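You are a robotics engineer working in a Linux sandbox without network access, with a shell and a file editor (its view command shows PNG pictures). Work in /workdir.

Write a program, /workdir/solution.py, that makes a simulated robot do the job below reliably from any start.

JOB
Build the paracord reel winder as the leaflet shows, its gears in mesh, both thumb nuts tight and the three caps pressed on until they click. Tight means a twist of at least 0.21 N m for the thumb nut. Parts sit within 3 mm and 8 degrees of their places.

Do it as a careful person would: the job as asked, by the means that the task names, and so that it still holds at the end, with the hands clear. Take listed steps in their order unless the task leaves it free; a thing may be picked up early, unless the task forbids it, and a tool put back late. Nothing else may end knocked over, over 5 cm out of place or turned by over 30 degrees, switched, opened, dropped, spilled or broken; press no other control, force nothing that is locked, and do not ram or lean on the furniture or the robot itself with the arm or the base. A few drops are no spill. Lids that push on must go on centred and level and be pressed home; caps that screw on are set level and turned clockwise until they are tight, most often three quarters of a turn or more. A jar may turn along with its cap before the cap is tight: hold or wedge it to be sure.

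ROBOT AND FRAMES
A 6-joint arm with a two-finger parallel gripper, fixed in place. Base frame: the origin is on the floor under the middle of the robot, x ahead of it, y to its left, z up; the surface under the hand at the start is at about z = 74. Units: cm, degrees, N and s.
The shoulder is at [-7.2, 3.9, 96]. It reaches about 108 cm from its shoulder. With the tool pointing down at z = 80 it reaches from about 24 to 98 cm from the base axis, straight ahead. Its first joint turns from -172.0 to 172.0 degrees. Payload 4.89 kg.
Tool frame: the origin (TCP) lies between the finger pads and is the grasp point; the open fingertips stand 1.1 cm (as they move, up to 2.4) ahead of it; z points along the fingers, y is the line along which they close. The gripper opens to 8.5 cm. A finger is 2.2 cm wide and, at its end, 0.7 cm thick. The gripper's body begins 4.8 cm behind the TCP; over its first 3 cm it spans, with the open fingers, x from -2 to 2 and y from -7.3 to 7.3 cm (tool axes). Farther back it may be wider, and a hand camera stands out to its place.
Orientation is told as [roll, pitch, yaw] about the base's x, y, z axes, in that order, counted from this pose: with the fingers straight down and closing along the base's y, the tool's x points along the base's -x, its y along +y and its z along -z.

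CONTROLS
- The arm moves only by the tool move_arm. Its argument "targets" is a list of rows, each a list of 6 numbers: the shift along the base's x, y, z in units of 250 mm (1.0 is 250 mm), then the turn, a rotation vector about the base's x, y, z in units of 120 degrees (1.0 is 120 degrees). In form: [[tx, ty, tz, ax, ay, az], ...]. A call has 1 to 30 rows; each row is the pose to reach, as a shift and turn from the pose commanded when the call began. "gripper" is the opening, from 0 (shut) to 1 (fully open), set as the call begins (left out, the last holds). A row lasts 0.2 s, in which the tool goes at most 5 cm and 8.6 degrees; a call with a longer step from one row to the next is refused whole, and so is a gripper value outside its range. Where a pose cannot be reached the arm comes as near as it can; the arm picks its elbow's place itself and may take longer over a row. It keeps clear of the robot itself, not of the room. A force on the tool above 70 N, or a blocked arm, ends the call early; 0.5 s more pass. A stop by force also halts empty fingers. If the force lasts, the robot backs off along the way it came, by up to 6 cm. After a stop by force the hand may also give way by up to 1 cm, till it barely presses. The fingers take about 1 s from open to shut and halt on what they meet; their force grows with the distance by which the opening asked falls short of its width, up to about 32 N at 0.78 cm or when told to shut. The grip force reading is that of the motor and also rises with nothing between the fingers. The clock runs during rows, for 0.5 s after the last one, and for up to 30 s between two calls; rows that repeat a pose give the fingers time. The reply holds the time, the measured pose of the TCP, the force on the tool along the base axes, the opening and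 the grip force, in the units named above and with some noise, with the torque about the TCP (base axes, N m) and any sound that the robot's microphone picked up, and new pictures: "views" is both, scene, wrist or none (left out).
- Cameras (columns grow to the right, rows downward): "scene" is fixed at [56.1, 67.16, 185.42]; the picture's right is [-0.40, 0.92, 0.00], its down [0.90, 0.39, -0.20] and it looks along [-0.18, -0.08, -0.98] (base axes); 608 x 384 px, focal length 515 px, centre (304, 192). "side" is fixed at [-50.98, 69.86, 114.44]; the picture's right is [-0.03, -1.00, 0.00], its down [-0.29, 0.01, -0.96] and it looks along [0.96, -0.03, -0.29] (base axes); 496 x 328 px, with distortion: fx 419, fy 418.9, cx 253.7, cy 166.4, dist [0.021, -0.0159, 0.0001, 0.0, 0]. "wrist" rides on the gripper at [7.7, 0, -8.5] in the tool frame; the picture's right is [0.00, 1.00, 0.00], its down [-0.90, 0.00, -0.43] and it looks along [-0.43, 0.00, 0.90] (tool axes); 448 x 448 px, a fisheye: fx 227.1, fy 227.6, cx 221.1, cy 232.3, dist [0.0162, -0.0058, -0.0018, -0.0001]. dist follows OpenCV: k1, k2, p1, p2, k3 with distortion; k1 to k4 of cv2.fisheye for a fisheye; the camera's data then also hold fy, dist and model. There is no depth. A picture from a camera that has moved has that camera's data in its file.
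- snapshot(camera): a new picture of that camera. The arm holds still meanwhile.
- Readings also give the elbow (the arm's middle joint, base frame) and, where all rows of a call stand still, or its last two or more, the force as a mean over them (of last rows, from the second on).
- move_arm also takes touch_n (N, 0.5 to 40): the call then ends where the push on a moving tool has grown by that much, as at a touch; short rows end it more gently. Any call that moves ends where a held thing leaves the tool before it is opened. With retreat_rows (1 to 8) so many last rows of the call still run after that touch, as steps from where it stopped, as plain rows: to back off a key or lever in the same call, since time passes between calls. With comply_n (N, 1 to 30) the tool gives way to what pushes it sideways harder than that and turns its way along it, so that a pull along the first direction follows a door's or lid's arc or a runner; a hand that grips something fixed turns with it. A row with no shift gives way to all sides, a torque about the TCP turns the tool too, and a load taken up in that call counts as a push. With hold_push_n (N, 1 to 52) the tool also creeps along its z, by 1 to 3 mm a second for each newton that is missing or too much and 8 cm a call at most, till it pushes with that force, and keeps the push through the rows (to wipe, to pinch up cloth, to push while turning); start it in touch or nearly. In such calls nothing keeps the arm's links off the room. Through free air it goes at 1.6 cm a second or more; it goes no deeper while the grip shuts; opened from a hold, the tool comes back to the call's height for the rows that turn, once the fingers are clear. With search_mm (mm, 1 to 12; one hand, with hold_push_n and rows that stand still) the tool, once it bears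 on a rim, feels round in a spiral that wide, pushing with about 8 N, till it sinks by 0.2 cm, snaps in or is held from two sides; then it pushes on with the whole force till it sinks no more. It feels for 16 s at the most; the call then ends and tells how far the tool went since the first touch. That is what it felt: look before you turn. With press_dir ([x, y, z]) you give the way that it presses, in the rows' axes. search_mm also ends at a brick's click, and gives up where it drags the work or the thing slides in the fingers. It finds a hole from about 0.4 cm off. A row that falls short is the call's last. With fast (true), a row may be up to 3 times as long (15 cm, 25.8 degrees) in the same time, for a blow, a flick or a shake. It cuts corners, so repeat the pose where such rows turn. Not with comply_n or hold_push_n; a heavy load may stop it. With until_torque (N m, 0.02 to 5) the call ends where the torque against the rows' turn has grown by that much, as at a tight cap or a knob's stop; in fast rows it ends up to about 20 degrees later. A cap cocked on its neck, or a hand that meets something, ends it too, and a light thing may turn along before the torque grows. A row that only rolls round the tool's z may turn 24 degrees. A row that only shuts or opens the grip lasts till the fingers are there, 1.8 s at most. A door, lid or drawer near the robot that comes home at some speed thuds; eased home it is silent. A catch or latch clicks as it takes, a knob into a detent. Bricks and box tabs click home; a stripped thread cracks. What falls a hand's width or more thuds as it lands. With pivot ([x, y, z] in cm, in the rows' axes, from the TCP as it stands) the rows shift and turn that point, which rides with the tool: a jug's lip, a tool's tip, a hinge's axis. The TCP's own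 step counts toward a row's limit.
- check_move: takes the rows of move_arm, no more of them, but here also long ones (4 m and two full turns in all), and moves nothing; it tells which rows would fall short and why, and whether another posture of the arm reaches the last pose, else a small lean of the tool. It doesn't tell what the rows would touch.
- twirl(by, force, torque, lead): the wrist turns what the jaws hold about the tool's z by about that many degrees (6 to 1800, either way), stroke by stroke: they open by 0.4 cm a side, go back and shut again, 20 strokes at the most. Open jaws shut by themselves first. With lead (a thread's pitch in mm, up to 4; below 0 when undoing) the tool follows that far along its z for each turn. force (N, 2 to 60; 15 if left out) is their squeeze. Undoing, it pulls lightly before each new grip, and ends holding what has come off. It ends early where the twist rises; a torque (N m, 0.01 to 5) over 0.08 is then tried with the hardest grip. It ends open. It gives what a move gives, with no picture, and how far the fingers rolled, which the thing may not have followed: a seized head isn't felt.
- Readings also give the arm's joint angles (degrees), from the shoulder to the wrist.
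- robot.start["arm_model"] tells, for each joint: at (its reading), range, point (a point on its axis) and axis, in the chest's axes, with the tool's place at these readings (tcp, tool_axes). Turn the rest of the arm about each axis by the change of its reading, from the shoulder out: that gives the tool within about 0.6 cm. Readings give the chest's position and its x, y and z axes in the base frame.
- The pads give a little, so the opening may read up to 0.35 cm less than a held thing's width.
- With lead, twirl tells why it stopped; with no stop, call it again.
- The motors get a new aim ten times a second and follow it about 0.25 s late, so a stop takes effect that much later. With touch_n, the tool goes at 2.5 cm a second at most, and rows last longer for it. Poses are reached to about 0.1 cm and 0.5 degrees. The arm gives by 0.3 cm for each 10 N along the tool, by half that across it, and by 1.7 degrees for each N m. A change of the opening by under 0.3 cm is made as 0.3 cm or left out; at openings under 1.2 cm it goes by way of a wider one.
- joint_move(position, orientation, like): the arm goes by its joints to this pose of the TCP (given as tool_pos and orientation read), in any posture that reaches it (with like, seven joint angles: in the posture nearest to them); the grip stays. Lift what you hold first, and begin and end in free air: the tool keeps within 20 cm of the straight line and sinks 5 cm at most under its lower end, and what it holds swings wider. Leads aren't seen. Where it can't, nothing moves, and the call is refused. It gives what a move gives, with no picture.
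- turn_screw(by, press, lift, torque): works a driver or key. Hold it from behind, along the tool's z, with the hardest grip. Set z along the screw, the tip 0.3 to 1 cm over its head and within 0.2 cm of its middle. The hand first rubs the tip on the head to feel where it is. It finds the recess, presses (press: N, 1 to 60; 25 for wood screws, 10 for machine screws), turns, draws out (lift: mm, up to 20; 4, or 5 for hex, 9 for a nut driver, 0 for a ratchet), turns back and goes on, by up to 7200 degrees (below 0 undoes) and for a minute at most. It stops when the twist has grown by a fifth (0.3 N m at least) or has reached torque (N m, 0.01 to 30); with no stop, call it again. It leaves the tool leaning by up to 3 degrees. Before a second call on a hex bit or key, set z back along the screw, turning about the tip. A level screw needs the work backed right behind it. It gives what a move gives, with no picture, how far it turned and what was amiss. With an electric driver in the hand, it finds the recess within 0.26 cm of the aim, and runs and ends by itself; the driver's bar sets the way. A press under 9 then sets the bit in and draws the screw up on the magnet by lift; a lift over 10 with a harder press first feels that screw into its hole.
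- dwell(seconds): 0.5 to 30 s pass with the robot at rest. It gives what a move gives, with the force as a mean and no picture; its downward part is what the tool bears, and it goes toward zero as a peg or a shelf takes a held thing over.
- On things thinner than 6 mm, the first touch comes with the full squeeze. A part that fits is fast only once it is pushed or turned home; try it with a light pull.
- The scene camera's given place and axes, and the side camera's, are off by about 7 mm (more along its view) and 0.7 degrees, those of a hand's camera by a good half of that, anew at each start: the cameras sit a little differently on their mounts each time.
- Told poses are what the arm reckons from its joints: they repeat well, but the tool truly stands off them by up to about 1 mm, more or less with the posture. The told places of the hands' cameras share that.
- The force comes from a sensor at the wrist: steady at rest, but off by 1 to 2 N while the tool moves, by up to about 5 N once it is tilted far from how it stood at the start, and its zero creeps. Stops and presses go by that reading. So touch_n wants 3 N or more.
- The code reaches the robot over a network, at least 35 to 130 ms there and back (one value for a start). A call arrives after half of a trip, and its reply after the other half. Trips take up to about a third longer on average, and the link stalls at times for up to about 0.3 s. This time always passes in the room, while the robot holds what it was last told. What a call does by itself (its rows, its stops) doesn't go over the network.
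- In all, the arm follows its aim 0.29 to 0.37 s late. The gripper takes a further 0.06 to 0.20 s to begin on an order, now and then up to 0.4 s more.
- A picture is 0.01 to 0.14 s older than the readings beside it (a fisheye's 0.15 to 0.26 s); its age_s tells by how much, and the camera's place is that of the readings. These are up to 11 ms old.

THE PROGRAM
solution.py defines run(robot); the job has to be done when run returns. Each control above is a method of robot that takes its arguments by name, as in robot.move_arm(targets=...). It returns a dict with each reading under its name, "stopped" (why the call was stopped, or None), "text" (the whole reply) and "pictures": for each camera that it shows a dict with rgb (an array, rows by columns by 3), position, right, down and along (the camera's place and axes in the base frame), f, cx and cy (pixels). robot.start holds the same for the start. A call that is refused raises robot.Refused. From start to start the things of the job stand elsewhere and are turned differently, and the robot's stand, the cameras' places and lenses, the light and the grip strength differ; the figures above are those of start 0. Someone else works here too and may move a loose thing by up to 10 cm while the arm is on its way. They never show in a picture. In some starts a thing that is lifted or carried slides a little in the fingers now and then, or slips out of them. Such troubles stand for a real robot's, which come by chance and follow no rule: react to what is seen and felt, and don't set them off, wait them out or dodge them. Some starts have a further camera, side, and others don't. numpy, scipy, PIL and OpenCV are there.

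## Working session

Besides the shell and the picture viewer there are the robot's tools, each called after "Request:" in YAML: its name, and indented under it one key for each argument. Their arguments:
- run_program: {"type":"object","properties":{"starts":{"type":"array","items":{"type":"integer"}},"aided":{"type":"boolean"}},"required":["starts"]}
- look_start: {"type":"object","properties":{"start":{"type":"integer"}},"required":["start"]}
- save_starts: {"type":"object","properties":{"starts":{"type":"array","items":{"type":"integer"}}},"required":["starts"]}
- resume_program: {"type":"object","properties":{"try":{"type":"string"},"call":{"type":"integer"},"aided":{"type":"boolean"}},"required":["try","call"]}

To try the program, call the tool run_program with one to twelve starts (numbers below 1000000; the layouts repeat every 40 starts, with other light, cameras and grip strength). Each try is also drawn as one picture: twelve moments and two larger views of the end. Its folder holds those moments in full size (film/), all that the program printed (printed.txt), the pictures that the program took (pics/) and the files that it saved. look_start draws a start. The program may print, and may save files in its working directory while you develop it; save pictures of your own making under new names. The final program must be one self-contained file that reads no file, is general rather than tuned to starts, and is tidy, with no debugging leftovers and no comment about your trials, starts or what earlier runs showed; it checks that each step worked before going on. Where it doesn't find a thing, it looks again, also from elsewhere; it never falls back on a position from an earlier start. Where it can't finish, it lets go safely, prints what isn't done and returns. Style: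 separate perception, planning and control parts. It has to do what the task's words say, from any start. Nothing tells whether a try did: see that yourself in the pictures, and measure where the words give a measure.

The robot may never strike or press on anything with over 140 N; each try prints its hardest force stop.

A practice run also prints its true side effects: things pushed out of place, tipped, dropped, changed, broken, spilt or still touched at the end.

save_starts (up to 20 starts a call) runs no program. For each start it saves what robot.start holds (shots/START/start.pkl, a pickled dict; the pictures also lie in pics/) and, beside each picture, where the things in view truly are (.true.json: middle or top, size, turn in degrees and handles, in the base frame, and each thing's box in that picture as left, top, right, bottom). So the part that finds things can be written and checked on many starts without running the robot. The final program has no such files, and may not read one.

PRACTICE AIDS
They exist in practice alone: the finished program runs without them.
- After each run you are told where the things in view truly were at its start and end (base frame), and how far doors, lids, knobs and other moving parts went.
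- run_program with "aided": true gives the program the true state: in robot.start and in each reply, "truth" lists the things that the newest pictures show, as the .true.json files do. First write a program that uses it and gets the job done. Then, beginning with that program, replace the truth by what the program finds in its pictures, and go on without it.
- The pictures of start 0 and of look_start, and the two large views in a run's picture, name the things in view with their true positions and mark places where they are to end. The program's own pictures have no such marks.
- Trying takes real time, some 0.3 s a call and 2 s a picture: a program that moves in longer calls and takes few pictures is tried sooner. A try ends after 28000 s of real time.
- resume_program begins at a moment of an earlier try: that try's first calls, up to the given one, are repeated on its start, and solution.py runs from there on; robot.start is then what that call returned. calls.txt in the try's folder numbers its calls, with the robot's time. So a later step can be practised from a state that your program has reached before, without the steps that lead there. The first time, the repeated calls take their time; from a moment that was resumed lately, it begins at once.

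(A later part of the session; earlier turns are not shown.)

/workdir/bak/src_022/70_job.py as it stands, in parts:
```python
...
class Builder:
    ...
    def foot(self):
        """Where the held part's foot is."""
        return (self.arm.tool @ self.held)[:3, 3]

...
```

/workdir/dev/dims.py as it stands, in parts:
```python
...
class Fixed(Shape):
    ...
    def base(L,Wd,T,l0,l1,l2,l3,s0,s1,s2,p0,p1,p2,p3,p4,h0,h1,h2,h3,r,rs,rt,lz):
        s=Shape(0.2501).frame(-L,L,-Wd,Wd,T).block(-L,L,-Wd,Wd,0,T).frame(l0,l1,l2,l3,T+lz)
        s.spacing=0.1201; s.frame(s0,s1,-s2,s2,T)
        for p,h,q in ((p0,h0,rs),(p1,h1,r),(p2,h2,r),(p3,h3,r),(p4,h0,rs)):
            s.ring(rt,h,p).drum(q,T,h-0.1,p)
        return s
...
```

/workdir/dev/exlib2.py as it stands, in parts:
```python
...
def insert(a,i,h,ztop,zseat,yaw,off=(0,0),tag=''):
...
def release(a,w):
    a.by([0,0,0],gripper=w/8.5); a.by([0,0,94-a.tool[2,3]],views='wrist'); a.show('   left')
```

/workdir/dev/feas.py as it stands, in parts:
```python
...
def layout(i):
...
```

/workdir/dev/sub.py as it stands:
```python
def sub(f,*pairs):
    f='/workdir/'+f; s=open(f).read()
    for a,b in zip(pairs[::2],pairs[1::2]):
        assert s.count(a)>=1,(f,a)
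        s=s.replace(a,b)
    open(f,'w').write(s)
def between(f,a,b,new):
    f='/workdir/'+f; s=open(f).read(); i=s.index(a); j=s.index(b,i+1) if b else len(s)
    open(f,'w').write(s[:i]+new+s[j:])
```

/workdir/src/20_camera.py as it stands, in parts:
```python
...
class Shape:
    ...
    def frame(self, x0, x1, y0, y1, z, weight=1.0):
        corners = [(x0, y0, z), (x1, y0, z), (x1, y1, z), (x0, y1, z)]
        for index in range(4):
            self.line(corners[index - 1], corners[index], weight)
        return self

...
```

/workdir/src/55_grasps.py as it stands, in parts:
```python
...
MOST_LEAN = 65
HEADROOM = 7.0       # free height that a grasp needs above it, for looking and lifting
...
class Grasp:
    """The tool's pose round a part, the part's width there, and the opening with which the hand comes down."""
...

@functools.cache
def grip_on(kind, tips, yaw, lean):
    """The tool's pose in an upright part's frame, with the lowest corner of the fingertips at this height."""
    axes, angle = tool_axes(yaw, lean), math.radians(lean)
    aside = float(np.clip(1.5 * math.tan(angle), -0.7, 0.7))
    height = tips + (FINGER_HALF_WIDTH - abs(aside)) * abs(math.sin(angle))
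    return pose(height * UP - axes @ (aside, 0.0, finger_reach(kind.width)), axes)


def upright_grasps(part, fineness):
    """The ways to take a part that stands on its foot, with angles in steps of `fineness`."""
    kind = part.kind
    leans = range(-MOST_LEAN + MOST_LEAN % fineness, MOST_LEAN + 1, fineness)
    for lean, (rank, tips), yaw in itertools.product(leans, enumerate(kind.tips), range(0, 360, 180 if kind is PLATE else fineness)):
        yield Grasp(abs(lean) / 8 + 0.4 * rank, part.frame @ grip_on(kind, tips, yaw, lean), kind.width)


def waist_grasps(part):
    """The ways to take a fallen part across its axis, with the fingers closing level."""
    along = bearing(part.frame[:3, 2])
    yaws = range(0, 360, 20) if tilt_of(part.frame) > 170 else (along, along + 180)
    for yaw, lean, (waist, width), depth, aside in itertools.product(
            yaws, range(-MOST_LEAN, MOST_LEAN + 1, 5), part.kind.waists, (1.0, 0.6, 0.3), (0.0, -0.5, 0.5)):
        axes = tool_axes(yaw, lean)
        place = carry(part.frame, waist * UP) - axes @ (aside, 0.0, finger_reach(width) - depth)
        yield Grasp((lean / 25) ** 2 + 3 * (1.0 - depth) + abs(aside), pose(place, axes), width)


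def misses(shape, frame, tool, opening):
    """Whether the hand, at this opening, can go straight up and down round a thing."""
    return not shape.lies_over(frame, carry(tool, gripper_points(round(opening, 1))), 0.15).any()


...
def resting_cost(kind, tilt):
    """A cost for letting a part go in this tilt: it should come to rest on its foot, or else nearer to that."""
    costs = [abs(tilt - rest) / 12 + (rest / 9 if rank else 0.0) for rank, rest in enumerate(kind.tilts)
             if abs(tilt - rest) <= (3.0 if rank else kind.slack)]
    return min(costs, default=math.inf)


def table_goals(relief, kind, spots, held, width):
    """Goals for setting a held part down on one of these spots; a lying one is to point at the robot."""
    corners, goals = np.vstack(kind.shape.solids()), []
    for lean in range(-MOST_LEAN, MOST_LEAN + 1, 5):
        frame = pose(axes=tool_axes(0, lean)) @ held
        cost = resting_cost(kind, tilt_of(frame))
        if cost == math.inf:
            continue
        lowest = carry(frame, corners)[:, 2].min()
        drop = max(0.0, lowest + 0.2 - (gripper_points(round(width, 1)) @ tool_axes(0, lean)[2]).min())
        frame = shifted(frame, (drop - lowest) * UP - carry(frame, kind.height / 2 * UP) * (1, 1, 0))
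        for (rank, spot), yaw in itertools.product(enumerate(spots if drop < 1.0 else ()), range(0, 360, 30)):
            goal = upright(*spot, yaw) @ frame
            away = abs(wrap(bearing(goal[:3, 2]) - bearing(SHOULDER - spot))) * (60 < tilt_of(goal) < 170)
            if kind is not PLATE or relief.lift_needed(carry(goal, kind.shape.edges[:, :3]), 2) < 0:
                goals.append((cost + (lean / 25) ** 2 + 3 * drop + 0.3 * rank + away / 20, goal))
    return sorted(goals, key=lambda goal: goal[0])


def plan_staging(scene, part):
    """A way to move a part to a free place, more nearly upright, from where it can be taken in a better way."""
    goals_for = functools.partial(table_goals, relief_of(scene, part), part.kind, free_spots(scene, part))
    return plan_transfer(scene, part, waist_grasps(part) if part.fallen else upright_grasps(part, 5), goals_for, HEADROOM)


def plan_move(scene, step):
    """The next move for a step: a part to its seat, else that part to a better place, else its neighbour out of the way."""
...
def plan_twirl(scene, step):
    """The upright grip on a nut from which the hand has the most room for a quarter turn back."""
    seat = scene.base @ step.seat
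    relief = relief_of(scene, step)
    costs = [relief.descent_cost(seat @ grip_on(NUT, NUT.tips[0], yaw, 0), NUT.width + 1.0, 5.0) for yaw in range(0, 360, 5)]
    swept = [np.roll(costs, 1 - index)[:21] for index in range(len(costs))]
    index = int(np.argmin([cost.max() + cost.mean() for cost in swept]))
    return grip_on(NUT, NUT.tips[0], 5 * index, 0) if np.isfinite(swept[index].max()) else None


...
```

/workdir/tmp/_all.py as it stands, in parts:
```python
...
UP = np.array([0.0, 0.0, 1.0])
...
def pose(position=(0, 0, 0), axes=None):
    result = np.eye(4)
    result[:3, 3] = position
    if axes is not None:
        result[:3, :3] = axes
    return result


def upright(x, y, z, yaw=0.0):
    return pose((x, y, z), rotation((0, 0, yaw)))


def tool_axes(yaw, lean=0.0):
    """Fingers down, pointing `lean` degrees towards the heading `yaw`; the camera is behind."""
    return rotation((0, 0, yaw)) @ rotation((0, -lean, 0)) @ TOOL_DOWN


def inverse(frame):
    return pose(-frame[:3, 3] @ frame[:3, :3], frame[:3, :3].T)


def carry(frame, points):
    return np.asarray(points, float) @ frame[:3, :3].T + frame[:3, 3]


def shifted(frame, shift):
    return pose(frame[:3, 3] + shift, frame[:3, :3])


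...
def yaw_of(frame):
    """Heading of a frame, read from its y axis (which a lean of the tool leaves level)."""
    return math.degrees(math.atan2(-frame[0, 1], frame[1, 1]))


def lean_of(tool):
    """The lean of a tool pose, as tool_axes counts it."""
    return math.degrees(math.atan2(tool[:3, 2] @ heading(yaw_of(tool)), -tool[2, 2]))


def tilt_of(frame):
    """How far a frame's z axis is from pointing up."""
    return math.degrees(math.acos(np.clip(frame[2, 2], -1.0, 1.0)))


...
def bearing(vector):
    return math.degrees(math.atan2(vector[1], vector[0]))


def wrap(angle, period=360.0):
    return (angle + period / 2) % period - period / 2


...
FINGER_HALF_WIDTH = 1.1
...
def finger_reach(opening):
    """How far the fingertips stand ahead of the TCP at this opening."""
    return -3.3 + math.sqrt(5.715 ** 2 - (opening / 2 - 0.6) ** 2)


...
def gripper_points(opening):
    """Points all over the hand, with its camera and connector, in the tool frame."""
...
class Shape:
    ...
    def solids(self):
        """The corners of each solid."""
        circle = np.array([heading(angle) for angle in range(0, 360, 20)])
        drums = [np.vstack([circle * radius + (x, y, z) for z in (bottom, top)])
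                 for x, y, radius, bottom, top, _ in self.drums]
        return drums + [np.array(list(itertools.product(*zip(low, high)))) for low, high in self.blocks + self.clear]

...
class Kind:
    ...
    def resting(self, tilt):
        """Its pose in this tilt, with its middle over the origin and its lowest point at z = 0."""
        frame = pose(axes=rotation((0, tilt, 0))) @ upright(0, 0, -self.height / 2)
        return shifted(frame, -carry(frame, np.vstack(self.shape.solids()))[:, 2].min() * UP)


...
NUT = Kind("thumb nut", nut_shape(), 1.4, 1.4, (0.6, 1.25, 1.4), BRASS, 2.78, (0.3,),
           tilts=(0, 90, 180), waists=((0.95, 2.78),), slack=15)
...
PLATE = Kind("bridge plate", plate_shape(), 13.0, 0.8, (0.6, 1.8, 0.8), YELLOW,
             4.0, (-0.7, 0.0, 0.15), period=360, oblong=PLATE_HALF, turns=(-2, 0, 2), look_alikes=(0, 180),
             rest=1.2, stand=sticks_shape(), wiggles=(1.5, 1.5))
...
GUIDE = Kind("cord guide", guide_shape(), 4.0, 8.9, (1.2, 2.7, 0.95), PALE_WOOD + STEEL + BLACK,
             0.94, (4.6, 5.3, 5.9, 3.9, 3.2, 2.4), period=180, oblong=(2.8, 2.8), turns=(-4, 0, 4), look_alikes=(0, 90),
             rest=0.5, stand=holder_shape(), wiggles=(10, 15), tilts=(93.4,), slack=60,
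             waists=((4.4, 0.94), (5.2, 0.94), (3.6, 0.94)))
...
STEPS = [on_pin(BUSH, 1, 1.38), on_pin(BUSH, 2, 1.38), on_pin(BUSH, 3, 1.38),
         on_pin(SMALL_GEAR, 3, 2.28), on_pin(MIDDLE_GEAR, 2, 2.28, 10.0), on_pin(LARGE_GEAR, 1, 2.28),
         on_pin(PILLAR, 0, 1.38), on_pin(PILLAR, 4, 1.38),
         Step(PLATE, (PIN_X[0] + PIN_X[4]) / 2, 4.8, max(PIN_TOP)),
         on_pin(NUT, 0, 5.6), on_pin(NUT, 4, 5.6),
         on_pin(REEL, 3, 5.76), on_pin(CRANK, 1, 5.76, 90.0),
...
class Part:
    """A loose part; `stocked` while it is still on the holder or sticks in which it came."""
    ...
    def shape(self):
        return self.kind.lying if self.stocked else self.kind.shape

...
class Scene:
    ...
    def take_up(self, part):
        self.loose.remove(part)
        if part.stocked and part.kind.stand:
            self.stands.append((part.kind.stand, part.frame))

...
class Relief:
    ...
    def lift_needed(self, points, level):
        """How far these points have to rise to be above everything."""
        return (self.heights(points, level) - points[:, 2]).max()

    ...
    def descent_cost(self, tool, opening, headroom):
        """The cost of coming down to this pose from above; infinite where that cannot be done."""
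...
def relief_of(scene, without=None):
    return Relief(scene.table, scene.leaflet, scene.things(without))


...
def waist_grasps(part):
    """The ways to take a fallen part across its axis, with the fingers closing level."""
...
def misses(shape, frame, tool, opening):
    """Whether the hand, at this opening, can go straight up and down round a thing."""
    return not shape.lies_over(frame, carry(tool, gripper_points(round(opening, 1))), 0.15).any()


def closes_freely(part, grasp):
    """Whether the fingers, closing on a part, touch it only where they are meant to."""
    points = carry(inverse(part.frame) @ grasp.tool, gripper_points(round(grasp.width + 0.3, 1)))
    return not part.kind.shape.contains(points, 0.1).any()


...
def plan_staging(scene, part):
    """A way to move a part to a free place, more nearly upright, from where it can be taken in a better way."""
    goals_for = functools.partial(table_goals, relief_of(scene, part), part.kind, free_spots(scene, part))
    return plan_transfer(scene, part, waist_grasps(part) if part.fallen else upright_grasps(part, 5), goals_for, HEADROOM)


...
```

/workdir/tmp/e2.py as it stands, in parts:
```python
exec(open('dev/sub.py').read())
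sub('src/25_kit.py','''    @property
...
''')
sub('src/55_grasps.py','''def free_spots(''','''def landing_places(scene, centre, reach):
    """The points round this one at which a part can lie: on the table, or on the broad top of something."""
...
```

```bash
cd /workdir && cat src/35_parts.py
```

```text
# ----------------------------------------------------------------------------------------------
# Perception: the base and the parts
# ----------------------------------------------------------------------------------------------

# Yellowness, saturation and brightness, each in units of how much the wood varies in it.
COLOUR_AXES = np.array([(-14.5, 8.2, 0.0), (3.3, 5.8, 0.0), (0.0, 0.0, 2.9)])
LEAST_LIKENESS, SURE_LIKENESS, SURE_EVIDENCE, LEAST_SUPPORT = 0.35, 0.45, 28.0, 0.45
SEARCH_ORDER = (PLATE, LARGE_GEAR, SMALL_GEAR, MIDDLE_GEAR, REEL, CRANK, GUIDE, NUT, CAP, PILLAR, BUSH)


class Scene:
    """What is known of the work place."""

    def __init__(self, table):
        self.table, self.leaflet, self.base = table, None, None
        self.loose = []      # parts on the table
        self.built = {}      # step: its part's pose on the base
        self.lost = []       # parts that have to be found again, as they were last known
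        self.stands = []     # (shape, pose) of what a part has lain on

    def take_up(self, part):
        self.loose.remove(part)
        if part.stocked and part.kind.stand:
            self.stands.append((part.kind.stand, part.frame))

    def raise_all(self, height):
        """Corrects the height of the table and of all that is on it."""
        self.table.frame, self.leaflet, self.base = (shifted(frame, height * UP) for frame in (self.table.frame, self.leaflet, self.base))
        for part in self.loose:
            part.frame = shifted(part.frame, height * UP)

    def assembly(self, without=None):
        """The base and what is on it, as (shape, pose) pairs."""
        base = [] if self.base is None or without is BASE else [(BASE.shape, self.base)]
        return base + [(step.kind.shape, self.base @ frame) for step, frame in self.built.items() if step is not without]

    def things(self, without=None):
        loose = [(part.shape, part.frame) for part in self.loose if part is not without]
        return self.assembly(without) + loose + self.stands

    def screens(self, without=None):
        """All that may hide something."""
        return [(leaflet_shape(), leaflet_sheet(self.leaflet))] + self.things(without)

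    def bare(self, points):
        """Which points lie over the table, but not over the leaflet or the base."""
        x, y, _ = np.moveaxis(carry(inverse(self.leaflet), points), -1, 0)
        free = (self.table.inset(points) > -0.5) & ((np.abs(x) > LEAFLET_WIDTH / 2 + 0.3) | (y < -0.3))
        x, y, _ = np.moveaxis(carry(inverse(self.base), points), -1, 0)
        return free & ((np.abs(x) > BASE_LENGTH / 2) | (np.abs(y) > BASE_WIDTH / 2))

    def wood(self, view):
        """The colour of the table in this view."""
        if view.wood is None:
            points = self.table.cells(2.0, 2.0).reshape(-1, 3)
            points = points[self.bare(points) & view.shows(points, self.screens())]
            nearest = points[np.argsort(np.linalg.norm(points - view.eye, axis=1))[:400]]
            view.wood = np.median(sample(view.colour, view.project(nearest)), 0) if len(nearest) else np.zeros(3)
        return view.wood


def square_cells(centre, reach, step):
    return grid(*(np.arange(-reach, reach, step) + c for c in centre[:2]), centre[2])


def find_base(views, scene):
    """The base: a grey rectangle on the wood, with its white label on the -y side."""
    table = scene.table
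    points = square_cells(table.frame[:3, 3] + BASE_TOP * UP, table.radius, 0.5)
    redness = mean_seen(colours_at(views, points, scene.screens()[:1]))[..., 0].astype(np.float32)
    redness[table.inset(points) < 0] = np.nan
    score, frame = best_rectangle(-redness, points[0, 0], 0.5, np.array([BASE_LENGTH, BASE_WIDTH]) / 2, 0.8)
    if score < 0.1:
        return None
    label = grid(np.arange(LABEL[0], LABEL[1], 0.25), np.arange(LABEL[2] + 0.3, LABEL[3], 0.25), BASE_TOP).reshape(-1, 3)
    frames = [shifted(turned(frame, (0, 0, turn)), -BASE_TOP * UP) for turn in (0, 180)]
    return max(frames, key=lambda option: np.nan_to_num(mean_seen(colours_at(views, carry(option, label))[..., 2].ravel())))


def fit_mount(views, base):
    """How the hand camera sits on its mount, and the base's exact pose, from views of the base."""
    def place(values, view):
        view.remount(values[3:])
        return slide(base, values)

    values, support = align(BASE.shape, views, place, (1, 1, 3) + (0.5,) * 6, reaches=(9, 7, 5, 4, 3, 2, 1.5, 1.5))
    return values[3:], slide(base, values), support


def fit_base(views, scene):
    """The base's exact pose from close views of it, and the share of its edges found."""
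    values, support = align(BASE.shape, views, lambda values, _: slide(scene.base, values), (1, 1, 3),
                            (9, 7, 5, 4, 3, 2, 1.5), scene.screens(BASE))
    return slide(scene.base, values), support


def tint_match(contrast, tints):
    """About 1 where a contrast has one of these tints, about 0 where it has none or another one."""
    contrast, tints = contrast @ COLOUR_AXES.T, tints @ COLOUR_AXES.T
    strengths = np.linalg.norm(tints, axis=1)
    amount = np.maximum(contrast @ tints.T, 0.0) / strengths ** 2
    purity = amount * strengths / (np.linalg.norm(contrast, axis=-1, keepdims=True) + 1e-6)
    return (np.tanh(2.0 * amount) * purity ** 2).max(-1)


def tint_map(views, scene, points):
    """The points' colours against the wood's, from the views that look most nearly down on them."""
    total, weights = np.zeros(points.shape), np.full(points.shape[:-1] + (1,), 1e-12)
    bare = scene.bare(points)
    for view in views:
        way = view.eye - points
        distance = np.linalg.norm(way, axis=-1)
        seen = bare & (way[..., 2] > 0.5 * distance)
        seen[seen] = view.shows(points[seen], scene.screens()[:1] + scene.assembly())
        if seen.any():
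            weight = (way[seen, 2:] / distance[seen, None]) ** 6 / distance[seen, None] ** 2
            total[seen] += weight * (sample(view.colour, view.project(points[seen])) - scene.wood(view))
            weights[seen] += weight
    return (total / weights).astype(np.float32)


def ring_mean(image, inner, outer, step):
    ticks = np.arange(-math.ceil(outer / step), math.ceil(outer / step) + 1) * step
    radius = np.hypot(*np.meshgrid(ticks, ticks))
    kernel = np.clip(np.minimum(radius - inner, outer - radius) / step + 0.5, 0.0, 1.0)
    return cv2.filter2D(image, -1, kernel / kernel.sum())


def covers(part, points, margin):
    """Which points lie over or under a loose part."""
    return part.shape.lies_over(part.frame, points - 10.0 * UP, margin)


def likely_places(kind, tints, points, known):
    """Poses at which a level map of tints may show this kind of part, the most likely first."""
    step, (inner, outer, z) = points[0, 1, 0] - points[0, 0, 0], kind.face
    if kind.oblong:
        yellowness = np.clip(tints @ COLOUR_AXES[0] / (COLOUR_AXES[0] @ kind.tints[0]), -0.5, 1.0).astype(np.float32)
        for part in known:
            yellowness[covers(part, points, 0.6)] = 0.0
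        _, frame = best_rectangle(0.25 * yellowness[::2, ::2], points[0, 0], 2 * step, np.array(kind.oblong), 0.5)
        return [] if frame is None else [shifted(frame, -z * UP)]
    rim = 1.53 if kind is CRANK else kind.radius
    contrast = ring_mean(tints, inner, outer, step) - ring_mean(tints, rim + 0.1, rim + 0.7, step)
    merit = (tint_match(contrast, kind.tints) * np.linalg.norm(contrast @ COLOUR_AXES.T, axis=-1) ** 0.5).astype(np.float32)
    peaks = (merit > 0.1) & (merit == cv2.dilate(merit, np.ones((7, 7))))
    spots = points[peaks][np.argsort(-merit[peaks])]
    for part in known:
        spots = spots[~covers(part, spots, 0.6 * rim)]
    return [pose(spot - z * UP) for spot in spots[:24]]


def face_points(part):
    """Points at which a view from above shows the part's colour."""
    if part.fallen or part.kind is GUIDE and not part.stocked:
        body = part.kind.shape.solids()[0]
        return carry(part.frame, 0.7 * body + 0.3 * body.mean(0))
    inner, outer, z = part.kind.face
    return carry(part.frame, [radius * heading(yaw) + z * UP for radius in np.linspace(inner, outer, 3) for yaw in range(0, 360, 30)])


def best_views(part, views, screens, count=3):
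    """The nearest views that show most of this part."""
    face = face_points(part)
    clear = [view for view in views if view.shows(face, screens).mean() > 0.55]
    return sorted(clear, key=lambda view: np.linalg.norm(view.eye - face[0]) + gap(view.eye, face[0]))[:count]


def edge_scores(shape, frame, views, screens, shifts=np.zeros((1, 3))):
    """How clearly the views show the shape's edges after each of these small shifts, from 0 to 1."""
    found, possible = np.zeros(len(shifts)), 1e-9
    for view in views:
        edges = edges_in_view(shape, frame, view, screens)
        if len(edges):
            pixels = view.project(carry(frame, edges[:, :3]) + shifts[:, None])
            found += view.edge_strength(pixels, outline(edges, frame, view)[1]) @ edges[:, 6]
            possible += edges[:, 6].sum()
    return found / possible


def colour_match(part, views, scene):
    tints = np.array([np.median(sample(view.colour, view.project(face_points(part))), 0) - scene.wood(view) for view in views])
    return tint_match(tints, part.kind.tints).max()


def likeness(part, views, scene, screens):
    """How much the views look like this part, by edges and colour, from 0 to 1."""
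    return edge_scores(part.shape, part.frame, views, screens)[0] * math.sqrt(colour_match(part, views, scene))


def sharp_edges(shape, frame, view, screens=()):
    """The length (px) of the edges in the view that this pose fits sharply; it can be compared between poses."""
    edges = edges_in_view(shape, frame, view, screens)
    if not len(edges):
        return 0.0
    pixels, normals = outline(edges, frame, view)
    offset, clearness = view.nearest_edges(pixels, normals, 1.5)
    overlap = np.exp(-((pixels[:, None] - pixels) ** 2).sum(-1) / 1.5 ** 2).sum(1)
    return ((clearness * np.exp(-(offset / 0.7) ** 2) - 0.12) / overlap).sum()


def evidence(part, views, scene, screens):
    """How much speaks for this part in this pose, by edges and colour."""
    views = best_views(part, views, screens, 4)
    if not views:
        return 0.0
    return sum(sharp_edges(part.shape, part.frame, view, screens) for view in views) * math.sqrt(colour_match(part, views, scene))


def best_shift(part, views, screens, reach, turns=(0.0,)):
    """The part moved a little, in one of these turns, to where it fits the edges best."""
    ticks = np.arange(-reach, reach + 0.01, 0.1)
    shifts, best = grid(ticks, ticks).reshape(-1, 3), (-1.0, part.frame)
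    for turn in turns:
        option = turned(part.frame, (0, 0, turn), part.middle)
        scores = edge_scores(part.shape, option, views, screens, shifts)
        if scores.max() > best[0]:
            best = scores.max(), shifted(option, shifts[scores.argmax()])
    return part.at(best[1])


def has_heading(part):
    """Whether the part looks different when it is turned about the upright."""
    return bool(part.kind.period) or 30 < tilt_of(part.frame) < 170


def fit_part(part, views, scene, screens, reach=0.5, turns=(0.0,), look_alikes=(0.0,)):
    """The part where the views show it near this pose, and its likeness there; None if they do not show the place."""
    views = best_views(part, views, screens)
    if not views:
        return None, 0.0
    screens = [screen for screen in screens if gap(screen[1][:3, 3], part.position) < 30]
    if reach > 0.5:
        part = best_shift(part, views, screens, reach)
    part = best_shift(part, views, screens, min(reach, 0.5), turns)
    values, _ = align(part.shape, views, lambda values, _: slide(part.frame, values, part.middle),
                      (0.3, 0.3, 3.0 if has_heading(part) else 1e-3), screens=screens)
    part = best_shift(part.at(slide(part.frame, values, part.middle)), views, screens, 0.0, look_alikes)
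    return part, likeness(part, views, scene, screens)


def find_parts(kinds, views, scene, centre, reach):
    """Parts of these kinds (one for each entry) that lie ready round this point and are not yet known."""
    maps, found = {}, []
    for kind in sorted(set(kinds), key=SEARCH_ORDER.index):
        level, wanted, fits = round(kind.rest + kind.face[2], 1), kinds.count(kind), []
        known, screens = scene.loose + found, scene.screens() + [(part.shape, part.frame) for part in found]
        if level not in maps:
            points = square_cells((*centre[:2], scene.table.z + level), reach, 0.2)
            maps[level] = tint_map(views, scene, points), points
        for frame in likely_places(kind, *maps[level], known):
            part, score = fit_part(Part(kind, frame, True), views, scene, screens,
                                   2.4 if kind is REEL else 0.5, kind.turns, kind.look_alikes)
            if score > LEAST_LIKENESS and not any(covers(other, part.position[None], 0.5)[0] for other in known):
                if all(gap(part.position, other.position) > 1.0 for _, other in fits):
                    fits.append((score, part))
            if sum(score > SURE_LIKENESS for score, _ in fits) >= wanted:
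                break
        found += [part for _, part in sorted(fits, key=lambda fit: -fit[0])[:wanted]]
    return found


def rough_scores(shape, frame, places, views, screens):
    """How well the shape's outline from above, moved from the origin to each place, fits the blurred views."""
    edges = shape.visible(1e3 * frame[2, :3])
    edges = edges[::1 + len(edges) // 60]
    found, seen = np.zeros(len(places)), np.full(len(places), 1e-9)
    for view in views:
        near = np.linalg.norm(places[:, :2] - view.eye[:2], axis=1) < 0.8 * (view.eye[2] - places[:, 2])
        near[near] = view.shows(places[near] + 0.7 * UP, screens)
        if near.any():
            normals = outline(edges, shifted(frame, places[near].mean(0)), view)[1]
            pixels = view.project((carry(frame, edges[:, :3]) + places[near, None]).astype(np.float32))
            found[near] += view.edge_strength(pixels, normals, 1.3) @ edges[:, 6] / edges[:, 6].sum()
            seen[near] += 1
    return found / seen


def known_edges(view, scene):
    """The points at which this view shows edges of what is known, the base's label among them."""
    label = grid(np.arange(LABEL[0], LABEL[1], 0.3), np.arange(LABEL[2], LABEL[3], 0.3), BASE_TOP).reshape(-1, 3)
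    seen = [carry(frame, edges_in_view(shape, frame, view)[:, :3]) for shape, frame in scene.screens()]
    return np.vstack([carry(scene.base, label), *seen])


def find_fallen(kind, places, views, scene):
    """The best evidence of a part of this kind that rests in any way at one of these places, and that part."""
    screens, found = scene.screens(), [(0.0, None)]
    views = [view.ignoring(known_edges(view, scene)) for view in views]
    for tilt in kind.tilts:
        rest = kind.resting(tilt)
        step = min(15, round(30 / max(kind.radius, kind.height / 2)))
        yaws = range(0, 360, step) if 0 < tilt < 180 else range(0, min(kind.period, 360) or 1, step)
        scores = np.array([rough_scores(kind.shape, upright(0, 0, 0, yaw) @ rest, places, views, screens) for yaw in yaws])
        for _ in range(5):
            turn, index = np.unravel_index(scores.argmax(), scores.shape)
            near = np.linalg.norm(places - places[index], axis=1) < 1.5
            scores[np.ix_(np.abs(wrap(np.array(yaws) - yaws[turn])) < 90, near)] = 0.0
            part = Part(kind, upright(*places[index], yaws[turn]) @ rest)
            part, _ = fit_part(part, views, scene, screens, 0.3, (-step / 3, 0, step / 3) if len(yaws) > 1 else (0,),
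                               (0,) if tilt else kind.look_alikes)
            if part:
                found.append((evidence(part, views, scene, screens), part))
    return max(found, key=lambda option: option[0])


def find_on_pin(step, views, scene):
    """The best evidence that a step's part has come down on its pin or slot, at any height, and that part."""
    kind, screens, found = step.kind, scene.screens(), [(0.0, None)]
    for height in np.arange(0.0, step.entry - step.z, 0.25):
        part = Part(kind, scene.base @ shifted(step.seat, height * UP))
        part, score = fit_part(part, views, scene, screens, 0.1, kind.turns, (0,) if kind.oblong else kind.look_alikes)
        if score > LEAST_LIKENESS:
            found.append((evidence(part, views, scene, screens), part))
    return max(found, key=lambda option: option[0])


def is_seated(step, view, scene):
    """Whether a view shows a step's part on its seat, or a nut on top of its stud."""
    part = Part(step.kind, scene.base @ shifted(step.seat, NUT_TRAVEL * UP * (step.kind is NUT)))
    return fit_part(part, [view], scene, scene.screens(), 0.1, (-6, 0, 6) if step.kind.period else (0,))[1] > LEAST_LIKENESS


def has_moved(part, view, scene):
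    """Whether a near view shows that a loose part is no longer where it was."""
    way = view.eye - part.position
    if way[2] < gap(view.eye, part.position) or way[2] > 35:
        return False
    fitted, score = fit_part(part, [view], scene, scene.screens(part), 0.3)
    return fitted is not None and score < LEAST_LIKENESS - 0.1


def assembly_edges(view, scene, screens):
    """The edges in this view of the base and of the parts that cannot turn out of place on it, in the base's frame."""
    shape = Shape()
    fixed = [(step, step.kind, seat) for step, seat in scene.built.items() if step.kind is PLATE or not step.kind.period]
    for item, kind, seat in [(BASE, BASE, pose())] + fixed:
        edges = edges_in_view(kind.shape, scene.base @ seat, view, scene.screens(item) + screens)
        shape.add(carry(seat, edges[:, :3]), edges[:, 3:6] @ seat[:3, :3].T, edges[:, 6] * (1.0 if kind is BASE else 0.4))
    return shape


def refit_base(view, scene, screens=()):
    """The base's pose as this view shows it; None if it is not within a few millimetres of where it was."""
    shape = assembly_edges(view, scene, list(screens))

    def fitted(start):
        values, support = align(shape, [view], lambda values, _: slide(start, values), (0.3, 0.3, 0.7), (5, 3, 2, 1.5))
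        return sharp_edges(shape, slide(start, values), view), support, slide(start, values)

    score, support, here = fitted(scene.base)
    shifts = grid(*2 * [np.arange(-2.0, 2.01, 0.1)]).reshape(-1, 3)
    rival, _, there = fitted(shifted(scene.base, shifts[edge_scores(shape, scene.base, [view], (), shifts).argmax()]))
    return here if support > LEAST_SUPPORT and (rival < 1.08 * score or gap(here[:3, 3], there[:3, 3]) < 0.2) else None


def fit_held(kind, held, view):
    """A held part's pose in the tool frame, taking its height for granted; None if it has slid or tipped."""
    frame, ahead = view.tool @ held, heading(yaw_of(view.tool))
    pads = carry(view.tool, (finger_reach(view.opening) - 0.7) * UP)
    spins = kind.period and kind is not GUIDE

    def fitted(shift=0.0, spin=0.0, tip=0.0):
        def place(values, _=None):
            return turned(slide(frame, values[:3] + shift * ahead + spin * UP), (tip + values[3]) * view.tool[:3, 1], pads)

        values, _ = align(kind.shape, [view], place, (0.15, 0.1, 3.0 if spins else 1e-3, 5.0 if tip else 1e-3), (4, 2.5, 1.5))
        return sharp_edges(kind.shape, place(values), view) - 0.15 * abs(spin), place(values)

    score, best = max((fitted(spin=spin) for spin in ((0, -6, 6, -12, 12) if spins else (0,))), key=lambda fit: fit[0])
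    rivals = [fitted(shift=shift) for shift in (-1.0, -0.7, -0.4, 0.4, 0.7, 1.0)] + [fitted(tip=tip) for tip in (-22, -11, 11, 22)]
    return inverse(view.tool) @ best if max(score for score, _ in rivals) < 1.2 * score + 4.5 else None
```

```bash
cd /workdir && cat src/20_camera.py | sed -n 150,294p; cat > tmp/g1.py <<'E'
import sys; sys.path.insert(0,'/workdir/dev'); from feas import *
import collections
sc=layout(16)
sc.loose=[q for q in sc.loose if q.kind is GUIDE]
for st in STEPS[:-1]: sc.built[st]=st.seat
st=STEPS[-1]
m=plan_staging(sc,sc.loose[0]); g,r=m
sc.take_up(sc.loose[0])
p=Part(GUIDE,upright(*r.frame[:2,3],74,bearing(r.frame[:3,2]))@GUIDE.resting(93.4)); sc.loose=[p]
print(p.frame, sc.base)
rel=relief_of(sc,p); C=collections.Counter()
seat=sc.base@st.seat
for g in waist_grasps(p):
    op=g.width+1
    key=(round(wrap(yaw_of(g.tool)-bearing(p.frame[:3,2]))),round(lean_of(g.tool)))
    if rel.descent_cost(g.tool,op,7)==math.inf: C[key,'a_desc']+=1; continue
    if not misses(p.shape,p.frame,g.tool,op): C[key,'b_miss']+=1; continue
    if not closes_freely(p,g): C[key,'c_close']+=1; continue
    held=inverse(g.tool)@p.frame
    for t in (0,180):
        tool=seat@upright(0,0,0,t)@inverse(held)
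        C[key,'d',t,round(lean_of(tool)),rel.descent_cost(tool,op,3)<math.inf,misses(GUIDE.shape,seat@upright(0,0,0,t),tool,op)]+=1
for k in sorted(C,key=str): print(k,C[k])
E
OMP_NUM_THREADS=1 python3 tmp/g1.py | head -120
```

```text
class Shape:
    """The edges of a thing and the solids that hide them, with z = 0 at its foot."""

    def __init__(self, spacing=0.12):
        self.spacing = spacing
        self.edges = np.zeros((0, 7))    # point, tangent, weight
        self.drums, self.blocks = [], []
        self.clear = []                  # blocks that take up room but hide nothing

    def __add__(self, other):
        both = Shape(self.spacing)
        both.edges = np.vstack([self.edges, other.edges])
        both.drums, both.blocks, both.clear = self.drums + other.drums, self.blocks + other.blocks, self.clear + other.clear
        return both

    def add(self, points, tangents, weight):
        self.edges = np.vstack([self.edges, np.column_stack([points, tangents, np.full(len(points), weight)])])
        return self

    def ring(self, radius, z, x=0.0, y=0.0, weight=1.0):
        count = max(12, int(2 * math.pi * radius / self.spacing))
        angle = np.arange(count) * 2 * math.pi / count
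        cos, sin, zero = np.cos(angle), np.sin(angle), np.zeros(count)
        return self.add(np.c_[x + radius * cos, y + radius * sin, zero + z], np.c_[-sin, cos, zero], weight)

    def line(self, start, end, weight=1.0):
        way = np.subtract(end, start)
        length = np.linalg.norm(way)
        count = max(1, int(length / self.spacing))
        points = start + (np.arange(count)[:, None] + 1) / (count + 1) * way
        return self.add(points, np.tile(way / length, (count, 1)), weight)

    def frame(self, x0, x1, y0, y1, z, weight=1.0):
        corners = [(x0, y0, z), (x1, y0, z), (x1, y1, z), (x0, y1, z)]
        for index in range(4):
            self.line(corners[index - 1], corners[index], weight)
        return self

    def drum(self, radius, bottom, top, x=0.0, y=0.0, weight=1.0):
        """A solid upright cylinder; its two sides count as edges with this weight."""
        self.drums.append((x, y, radius, bottom, top, weight))
        return self

    def block(self, x0, x1, y0, y1, bottom, top):
        self.blocks.append((np.array([x0, y0, bottom]), np.array([x1, y1, top])))
        return self

    def posts(self, x, y, bottom, top, weight=1.0):
        """The four upright edges of a block round the z axis."""
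        for corner in itertools.product((-x, x), (-y, y)):
            self.line((*corner, bottom), (*corner, top), weight)
        return self

    def solids(self):
        """The corners of each solid."""
        circle = np.array([heading(angle) for angle in range(0, 360, 20)])
        drums = [np.vstack([circle * radius + (x, y, z) for z in (bottom, top)])
                 for x, y, radius, bottom, top, _ in self.drums]
        return drums + [np.array(list(itertools.product(*zip(low, high)))) for low, high in self.blocks + self.clear]

    def hides(self, eye, points, grow):
        hidden = np.zeros(points.shape[:-1], bool)
        for x, y, radius, bottom, top, _ in self.drums:
            hidden |= behind_drum(eye, points, x, y, radius + grow, bottom - grow, top + grow)
        for low, high in self.blocks:
            hidden |= behind_block(eye, points, low - grow, high + grow)
        return hidden

    def contains(self, points, grow):
        inside = [(np.hypot(*(points[:, :2] - (x, y)).T) < radius + grow) & (points[:, 2] > bottom - grow) & (points[:, 2] < top + grow)
                  for x, y, radius, bottom, top, _ in self.drums]
        inside += [np.all((points > low - grow) & (points < high + grow), 1) for low, high in self.blocks + self.clear]
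        return np.any(inside, 0)

    def lies_over(self, frame, points, grow):
        """Which points lie in or under the thing in this pose."""
        back = inverse(frame)
        sky, points = 1e5 * back[:3, 2], carry(back, points)
        under = [behind_block(sky, points, low - grow, high + grow) for low, high in self.clear]
        return np.any([self.hides(sky, points, grow), *under], 0)

    def visible(self, eye):
        """The edges seen from this point of the thing's own frame."""
        sides = Shape(self.spacing)
        for x, y, radius, bottom, top, weight in self.drums:
            distance = gap(eye, (x, y))
            if weight and distance > radius + 0.25 * max(eye[2] - top, bottom - eye[2], 0.0):
                for sign in (-1, 1):
                    angle = bearing(eye[:2] - (x, y)) + sign * math.degrees(math.acos(radius / distance))
                    foot = np.array([x, y, bottom]) + radius * heading(angle)
                    sides.line(foot, foot + (top - bottom) * UP, weight)
        edges = np.vstack([self.edges, sides.edges])
        return edges[~self.hides(eye, edges[:, :3], -0.02)]


def edges_in_view(shape, frame, view, screens=()):
    """The shape's edges that this view shows; screens are (shape, pose) pairs that may hide them."""
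    edges = shape.visible(carry(inverse(frame), view.eye))
    return edges[view.shows(carry(frame, edges[:, :3]), screens)]


def outline(edges, frame, view):
    """Pixels and unit normals of these edges in the view."""
    pixels = view.project(carry(frame, edges[:, :3]))
    along = view.project(carry(frame, edges[:, :3] + 0.01 * edges[:, 3:6])) - pixels
    along /= np.maximum(np.linalg.norm(along, axis=1, keepdims=True), 1e-9)
    return pixels, along[:, ::-1] * (1, -1)


def align(shape, views, place, spread, reaches=(3, 2, 1.5, 1.5), screens=()):
    """Draws a shape onto the edges in the views.

    place(values, view) gives the shape's pose (and may move the view's camera); the values start
    at zero and are expected within `spread`.  Returns them with the share of edges that were found.
    """
    spread = np.asarray(spread, float)
    values, support = np.zeros(len(spread)), 0.0
    for reach in reaches:
        rows, misses, weights, total = [], [], [], 0.0
        for view in views:
            frame = place(values, view)
            edges = edges_in_view(shape, frame, view, screens)
            if len(edges) < 6:
                continue
            pixels, normals = outline(edges, frame, view)
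            offset, clearness = view.nearest_edges(pixels, normals, reach)
            moved = [view.project(carry(place(values + step, view), edges[:, :3]))
                     for step in 1e-3 * np.eye(len(values))]
            rows.append(np.einsum("kij,ij->ik", np.array(moved) - pixels, normals) * 1e3)
            misses.append(offset)
            weights.append(edges[:, 6] * clearness)
            total += edges[:, 6].sum()
        if not rows:
            return values, 0.0
        rows, misses, weights = np.vstack(rows), np.concatenate(misses), np.concatenate(weights)
        step = np.zeros(len(values))
        for scale in (1.0, 0.6, 0.35, 0.3):
            trust = weights / (1 + ((misses - rows @ step) / (scale * reach)) ** 2)
            step = np.linalg.solve(rows.T @ (rows * trust[:, None]) + np.diag(1 / spread ** 2),
                                   rows.T @ (misses * trust) - values / spread ** 2)
        values = values + step
        support = float(weights[np.abs(misses - rows @ step) < 0.8].sum() / total)
    return values, support
[[-0.059  0.     0.998 32.343]
 [ 0.     1.     0.    45.286]
 [-0.998  0.    -0.059 74.854]
 [ 0.     0.     0.     1.   ]] [[ 0.755  0.656  0.    48.1  ]
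 [-0.656  0.755 -0.    58.8  ]
 [-0.     0.     1.    74.   ]
 [ 0.     0.     0.     1.   ]]
((-180, -10), 'a_desc') 22
((-180, -10), 'd', 0, -103, False, False) 5
((-180, -10), 'd', 180, -103, False, False) 5
((-180, -15), 'a_desc') 24
((-180, -15), 'd', 0, -108, False, False) 3
((-180, -15), 'd', 180, -108, False, False) 3
((-180, -20), 'a_desc') 25
((-180, -20), 'd', 0, -113, False, False) 2
((-180, -20), 'd', 180, -113, False, False) 2
((-180, -25), 'a_desc') 26
((-180, -25), 'd', 0, -118, False, False) 1
((-180, -25), 'd', 180, -118, False, False) 1
((-180, -30), 'a_desc') 27
((-180, -35), 'a_desc') 27
((-180, -40), 'a_desc') 27
((-180, -45), 'a_desc') 27
((-180, -5), 'a_desc') 18
((-180, -5), 'd', 0, -98, False, False) 9
((-180, -5), 'd', 180, -98, False, False) 9
((-180, -50), 'a_desc') 27
((-180, -55), 'a_desc') 27
((-180, -60), 'a_desc') 27
((-180, -65), 'a_desc') 27
((-180, 0), 'a_desc') 18
((-180, 0), 'd', 0, -93, False, False) 9
((-180, 0), 'd', 180, -93, False, False) 9
((-180, 10), 'a_desc') 22
((-180, 10), 'd', 0, -83, False, False) 5
((-180, 10), 'd', 180, -83, False, False) 5
((-180, 15), 'a_desc') 24
((-180, 15), 'd', 0, -78, False, False) 3
((-180, 15), 'd', 180, -78, False, False) 3
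((-180, 20), 'a_desc') 25
((-180, 20), 'd', 0, -73, False, False) 2
((-180, 20), 'd', 180, -73, False, False) 2
((-180, 25), 'a_desc') 26
((-180, 25), 'd', 0, -68, False, False) 1
((-180, 25), 'd', 180, -68, False, False) 1
((-180, 30), 'a_desc') 27
((-180, 35), 'a_desc') 27
((-180, 40), 'a_desc') 27
((-180, 45), 'a_desc') 27
((-180, 5), 'a_desc') 18
((-180, 5), 'd', 0, -88, False, False) 9
((-180, 5), 'd', 180, -88, False, False) 9
((-180, 50), 'a_desc') 27
((-180, 55), 'a_desc') 27
((-180, 60), 'a_desc') 27
((-180, 65), 'a_desc') 27
((0, -10), 'a_desc') 22
((0, -10), 'd', 0, 83, False, False) 5
((0, -10), 'd', 180, 83, False, False) 5
((0, -15), 'a_desc') 24
((0, -15), 'd', 0, 78, False, False) 3
((0, -15), 'd', 180, 78, False, False) 3
((0, -20), 'a_desc') 25
((0, -20), 'd', 0, 73, False, False) 2
((0, -20), 'd', 180, 73, False, False) 2
((0, -25), 'a_desc') 26
((0, -25), 'd', 0, 68, False, False) 1
((0, -25), 'd', 180, 68, False, False) 1
((0, -30), 'a_desc') 27
((0, -35), 'a_desc') 27
((0, -40), 'a_desc') 27
((0, -45), 'a_desc') 27
((0, -5), 'a_desc') 18
((0, -5), 'd', 0, 88, False, False) 9
((0, -5), 'd', 180, 88, False, False) 9
((0, -50), 'a_desc') 27
((0, -55), 'a_desc') 27
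((0, -60), 'a_desc') 27
((0, -65), 'a_desc') 27
((0, 0), 'a_desc') 18
((0, 0), 'd', 0, 93, False, False) 9
((0, 0), 'd', 180, 93, False, False) 9
((0, 10), 'a_desc') 22
((0, 10), 'd', 0, 103, False, False) 5
((0, 10), 'd', 180, 103, False, False) 5
((0, 15), 'a_desc') 24
((0, 15), 'd', 0, 108, False, False) 3
((0, 15), 'd', 180, 108, False, False) 3
((0, 20), 'a_desc') 25
((0, 20), 'd', 0, 113, False, False) 2
((0, 20), 'd', 180, 113, False, False) 2
((0, 25), 'a_desc') 26
((0, 25), 'd', 0, 118, False, False) 1
((0, 25), 'd', 180, 118, False, False) 1
((0, 30), 'a_desc') 27
((0, 35), 'a_desc') 27
((0, 40), 'a_desc') 27
((0, 45), 'a_desc') 27
((0, 5), 'a_desc') 18
((0, 5), 'd', 0, 98, False, False) 9
((0, 5), 'd', 180, 98, False, False) 9
((0, 50), 'a_desc') 27
((0, 55), 'a_desc') 27
((0, 60), 'a_desc') 27
((0, 65), 'a_desc') 27
```

```bash
cd /workdir && cat > tmp/e1.py <<'E'
exec(open('dev/sub.py').read())
between('src/55_grasps.py','@functools.cache\ndef grip_on','def upright_grasps','''@functools.cache
def grip_on(width, tips, yaw, lean):
    """The tool's pose round the z axis at this opening, with the lowest corner of the fingertips at this height."""
    axes, angle = tool_axes(yaw, lean), math.radians(lean)
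    aside = float(np.clip(1.5 * math.tan(angle), -0.7, 0.7))
    height = tips + (FINGER_HALF_WIDTH - abs(aside)) * abs(math.sin(angle))
    return pose(height * UP - axes @ (aside, 0.0, finger_reach(width)), axes)


''')
sub('src/55_grasps.py','part.frame @ grip_on(kind, tips, yaw, lean)','part.frame @ grip_on(kind.width, tips, yaw, lean)',
'grip_on(NUT, NUT.tips[0]','grip_on(NUT.width, NUT.tips[0]')
between('src/55_grasps.py','def waist_grasps','def misses','''def waist_grasps(part):
    """The ways to take a fallen part across its axis, with the fingers closing level."""
    along, leans = bearing(part.frame[:3, 2]), range(-MOST_LEAN, MOST_LEAN + 1, 5)
    turns = range(0, 360, 20 if tilt_of(part.frame) > 170 else 180)
    for turn, lean, (waist, width), depth in itertools.product(turns, leans, part.kind.waists, (1.0, 0.7, 0.55, 0.4, 0.3)):
        tool = upright(*carry(part.frame, waist * UP), along) @ grip_on(width, -depth, turn, lean)
        yield Grasp((lean / 25) ** 2 + 3 * (1.0 - depth), tool, width)


''')
between('src/55_grasps.py','def table_goals','def plan_staging','''def righting_cost(relief, spot, frame):
    """A cost for taking a part up again from this pose: if it lies on its side, the fingers have to lean towards its foot."""
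    if not 60 < tilt_of(frame) < 170:
        return 0.0
    along = round(bearing(frame[:3, 2]), -1)
    return min(relief.descent_cost(pose(spot) @ grip_on(2.0, 0.4, along + turn, lean), 4.0, HEADROOM) + extra
               for turn, lean, extra in ((0, -50, 0.0), (180, 40, 2.0)))


def table_goals(relief, kind, spots, held, width):
    """Goals for setting a held part down on one of these spots."""
    corners, goals = np.vstack(kind.shape.solids()), []
    for lean in range(-MOST_LEAN, MOST_LEAN + 1, 5):
        frame = pose(axes=tool_axes(0, lean)) @ held
        cost = resting_cost(kind, tilt_of(frame))
        if cost == math.inf:
            continue
        lowest = carry(frame, corners)[:, 2].min()
        drop = max(0.0, lowest + 0.2 - (gripper_points(round(width, 1)) @ tool_axes(0, lean)[2]).min())
        frame = shifted(frame, (drop - lowest) * UP - carry(frame, kind.height / 2 * UP) * (1, 1, 0))
        for (rank, spot), yaw in itertools.product(enumerate(spots if drop < 1.0 else ()), range(0, 360, 30)):
            goal = upright(*spot, yaw) @ frame
            if kind is not PLATE or relief.lift_needed(carry(goal, kind.shape.edges[:, :3]), 2) < 0:
                goals.append((cost + (lean / 25) ** 2 + 3 * drop + 0.3 * rank + righting_cost(relief, spot, goal), goal))
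    return sorted(goals, key=lambda goal: goal[0])


''')
E
python3 tmp/e1.py; grep -n "grip_on" src/*.py | cut -c1-150
cat > tmp/g2.py <<'E'
import sys; sys.path.insert(0,'/workdir/dev'); from feas import *
rng=np.random.default_rng(0)
for i in map(int,sys.argv[1:]):
    sc=layout(i)
    g=[q for q in sc.loose if q.kind is GUIDE][0]; sc.loose=[g]; sc.take_up(g)
    for st in STEPS[:-1]: sc.built[st]=st.seat
    st=STEPS[-1]; out=[]; t0=time.time()
    for k in range(2):
        while True:
            c=carry(sc.base,(rng.uniform(0,25),rng.uniform(-22,8),0))
            p=Part(GUIDE,upright(*c,rng.uniform(0,360))@GUIDE.resting(93.4))
            sc.loose=[]
            if relief_of(sc).lift_needed(carry(p.frame,GUIDE.shape.edges[:,:3])+0.1*UP,0)<0: break
        sc.loose=[p]; s=''
        for n in range(4):
            m=plan_move(sc,st)
            if m is None: s+=' NONE'; break
            tool=m.release.frame@inverse(inverse(m.grasp.tool)@m.part.frame)
            s+=' [%d>%d c%.1f+%.1f]'%(lean_of(m.grasp.tool),lean_of(tool),m.grasp.cost,m.release.cost)
            if m.to_seat: s+=' ok'; break
            f=m.release.frame; sc.loose=[Part(GUIDE,upright(*carry(f,4.45*UP)[:2],74,bearing(f[:3,2]))@GUIDE.resting(93.4))]
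        out.append(s)
    print(i,'%.0fs'%(time.time()-t0),' |'.join(out),flush=True)
E
export OMP_NUM_THREADS=1; (timeout 500 python3 tmp/g2.py 16 0 1 2 3 4 5 6 > tmp/g2a.txt 2>&1 &) ; timeout 500 python3 tmp/g2.py 7 8 9 12 14 19 30 38; cat tmp/g2a.txt
```

```text
src/55_grasps.py:36:def grip_on(width, tips, yaw, lean):
src/55_grasps.py:49:        yield Grasp(abs(lean) / 8 + 0.4 * rank, part.frame @ grip_on(kind.width, tips, yaw, lean), kind.width)
src/55_grasps.py:57:        tool = upright(*carry(part.frame, waist * UP), along) @ grip_on(width, -depth, turn, lean)
src/55_grasps.py:149:    return min(relief.descent_cost(pose(spot) @ grip_on(2.0, 0.4, along + turn, lean), 4.0, HEADROOM) + extra
src/55_grasps.py:223:    costs = [relief.descent_cost(seat @ grip_on(NUT.width, NUT.tips[0], yaw, 0), NUT.width + 1.0, 5.0) for yaw in range(0, 360, 5
src/55_grasps.py:226:    return grip_on(NUT.width, NUT.tips[0], 5 * index, 0) if np.isfinite(swept[index].max()) else None
7 9s  [-59>33 c7.1+3.5] ok | [0>0 c1.3+0.4] [-59>33 c7.1+3.6] ok
8 10s  [0>0 c1.3+0.3] [-59>33 c7.1+3.7] ok | [0>0 c1.3+0.4] [-55>38 c6.2+5.3] ok
9 7s  [0>0 c1.3+0.3] [-59>33 c7.1+3.6] ok | [-55>38 c6.7+5.0] ok
12 5s  [29>-63 c2.8+6.6] ok | [-40>53 c3.9+5.6] ok
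14 4s  [25>24 c4.8+1.0] [-40>53 c3.9+5.4] ok | [29>-63 c2.8+6.6] ok
19 7s  [0>0 c1.3+0.3] [-59>33 c7.1+4.1] ok | [0>-4 c1.3+0.5] [-59>33 c7.1+4.1] ok
30 7s  [-55>38 c12.1+8.3] ok | [0>0 c1.3+0.4] [-59>33 c8.7+4.4] ok
38 9s  [-55>38 c6.2+4.0] ok | [0>0 c1.3+0.4] [-55>38 c6.2+3.9] ok
16 7s  [-55>38 c6.2+4.6] ok | [0>0 c1.3+0.3] [-55>38 c6.2+4.6] ok
0 7s  [-55>38 c6.4+4.9] ok | [0>0 c1.3+0.4] [-59>33 c7.1+3.6] ok
1 4s  [-50>43 c6.1+5.2] ok | [-55>38 c6.7+4.0] ok
2 4s  [-55>38 c8.9+8.3] ok | [-59>33 c7.1+4.6] ok
3 3s  [-55>38 c6.2+4.1] ok | [45>-48 c4.6+7.8] ok
4 9s  [0>0 c1.3+0.4] [-59>33 c7.8+4.3] ok | [0>0 c1.3+0.4] [-59>33 c7.8+4.3] ok
5 3s  [-55>38 c7.0+5.6] ok | NONE
6 12s  [0>0 c1.3+0.4] [-55>38 c6.2+3.9] ok | [0>0 c1.3+0.4] [-55>38 c6.2+3.9] ok
```

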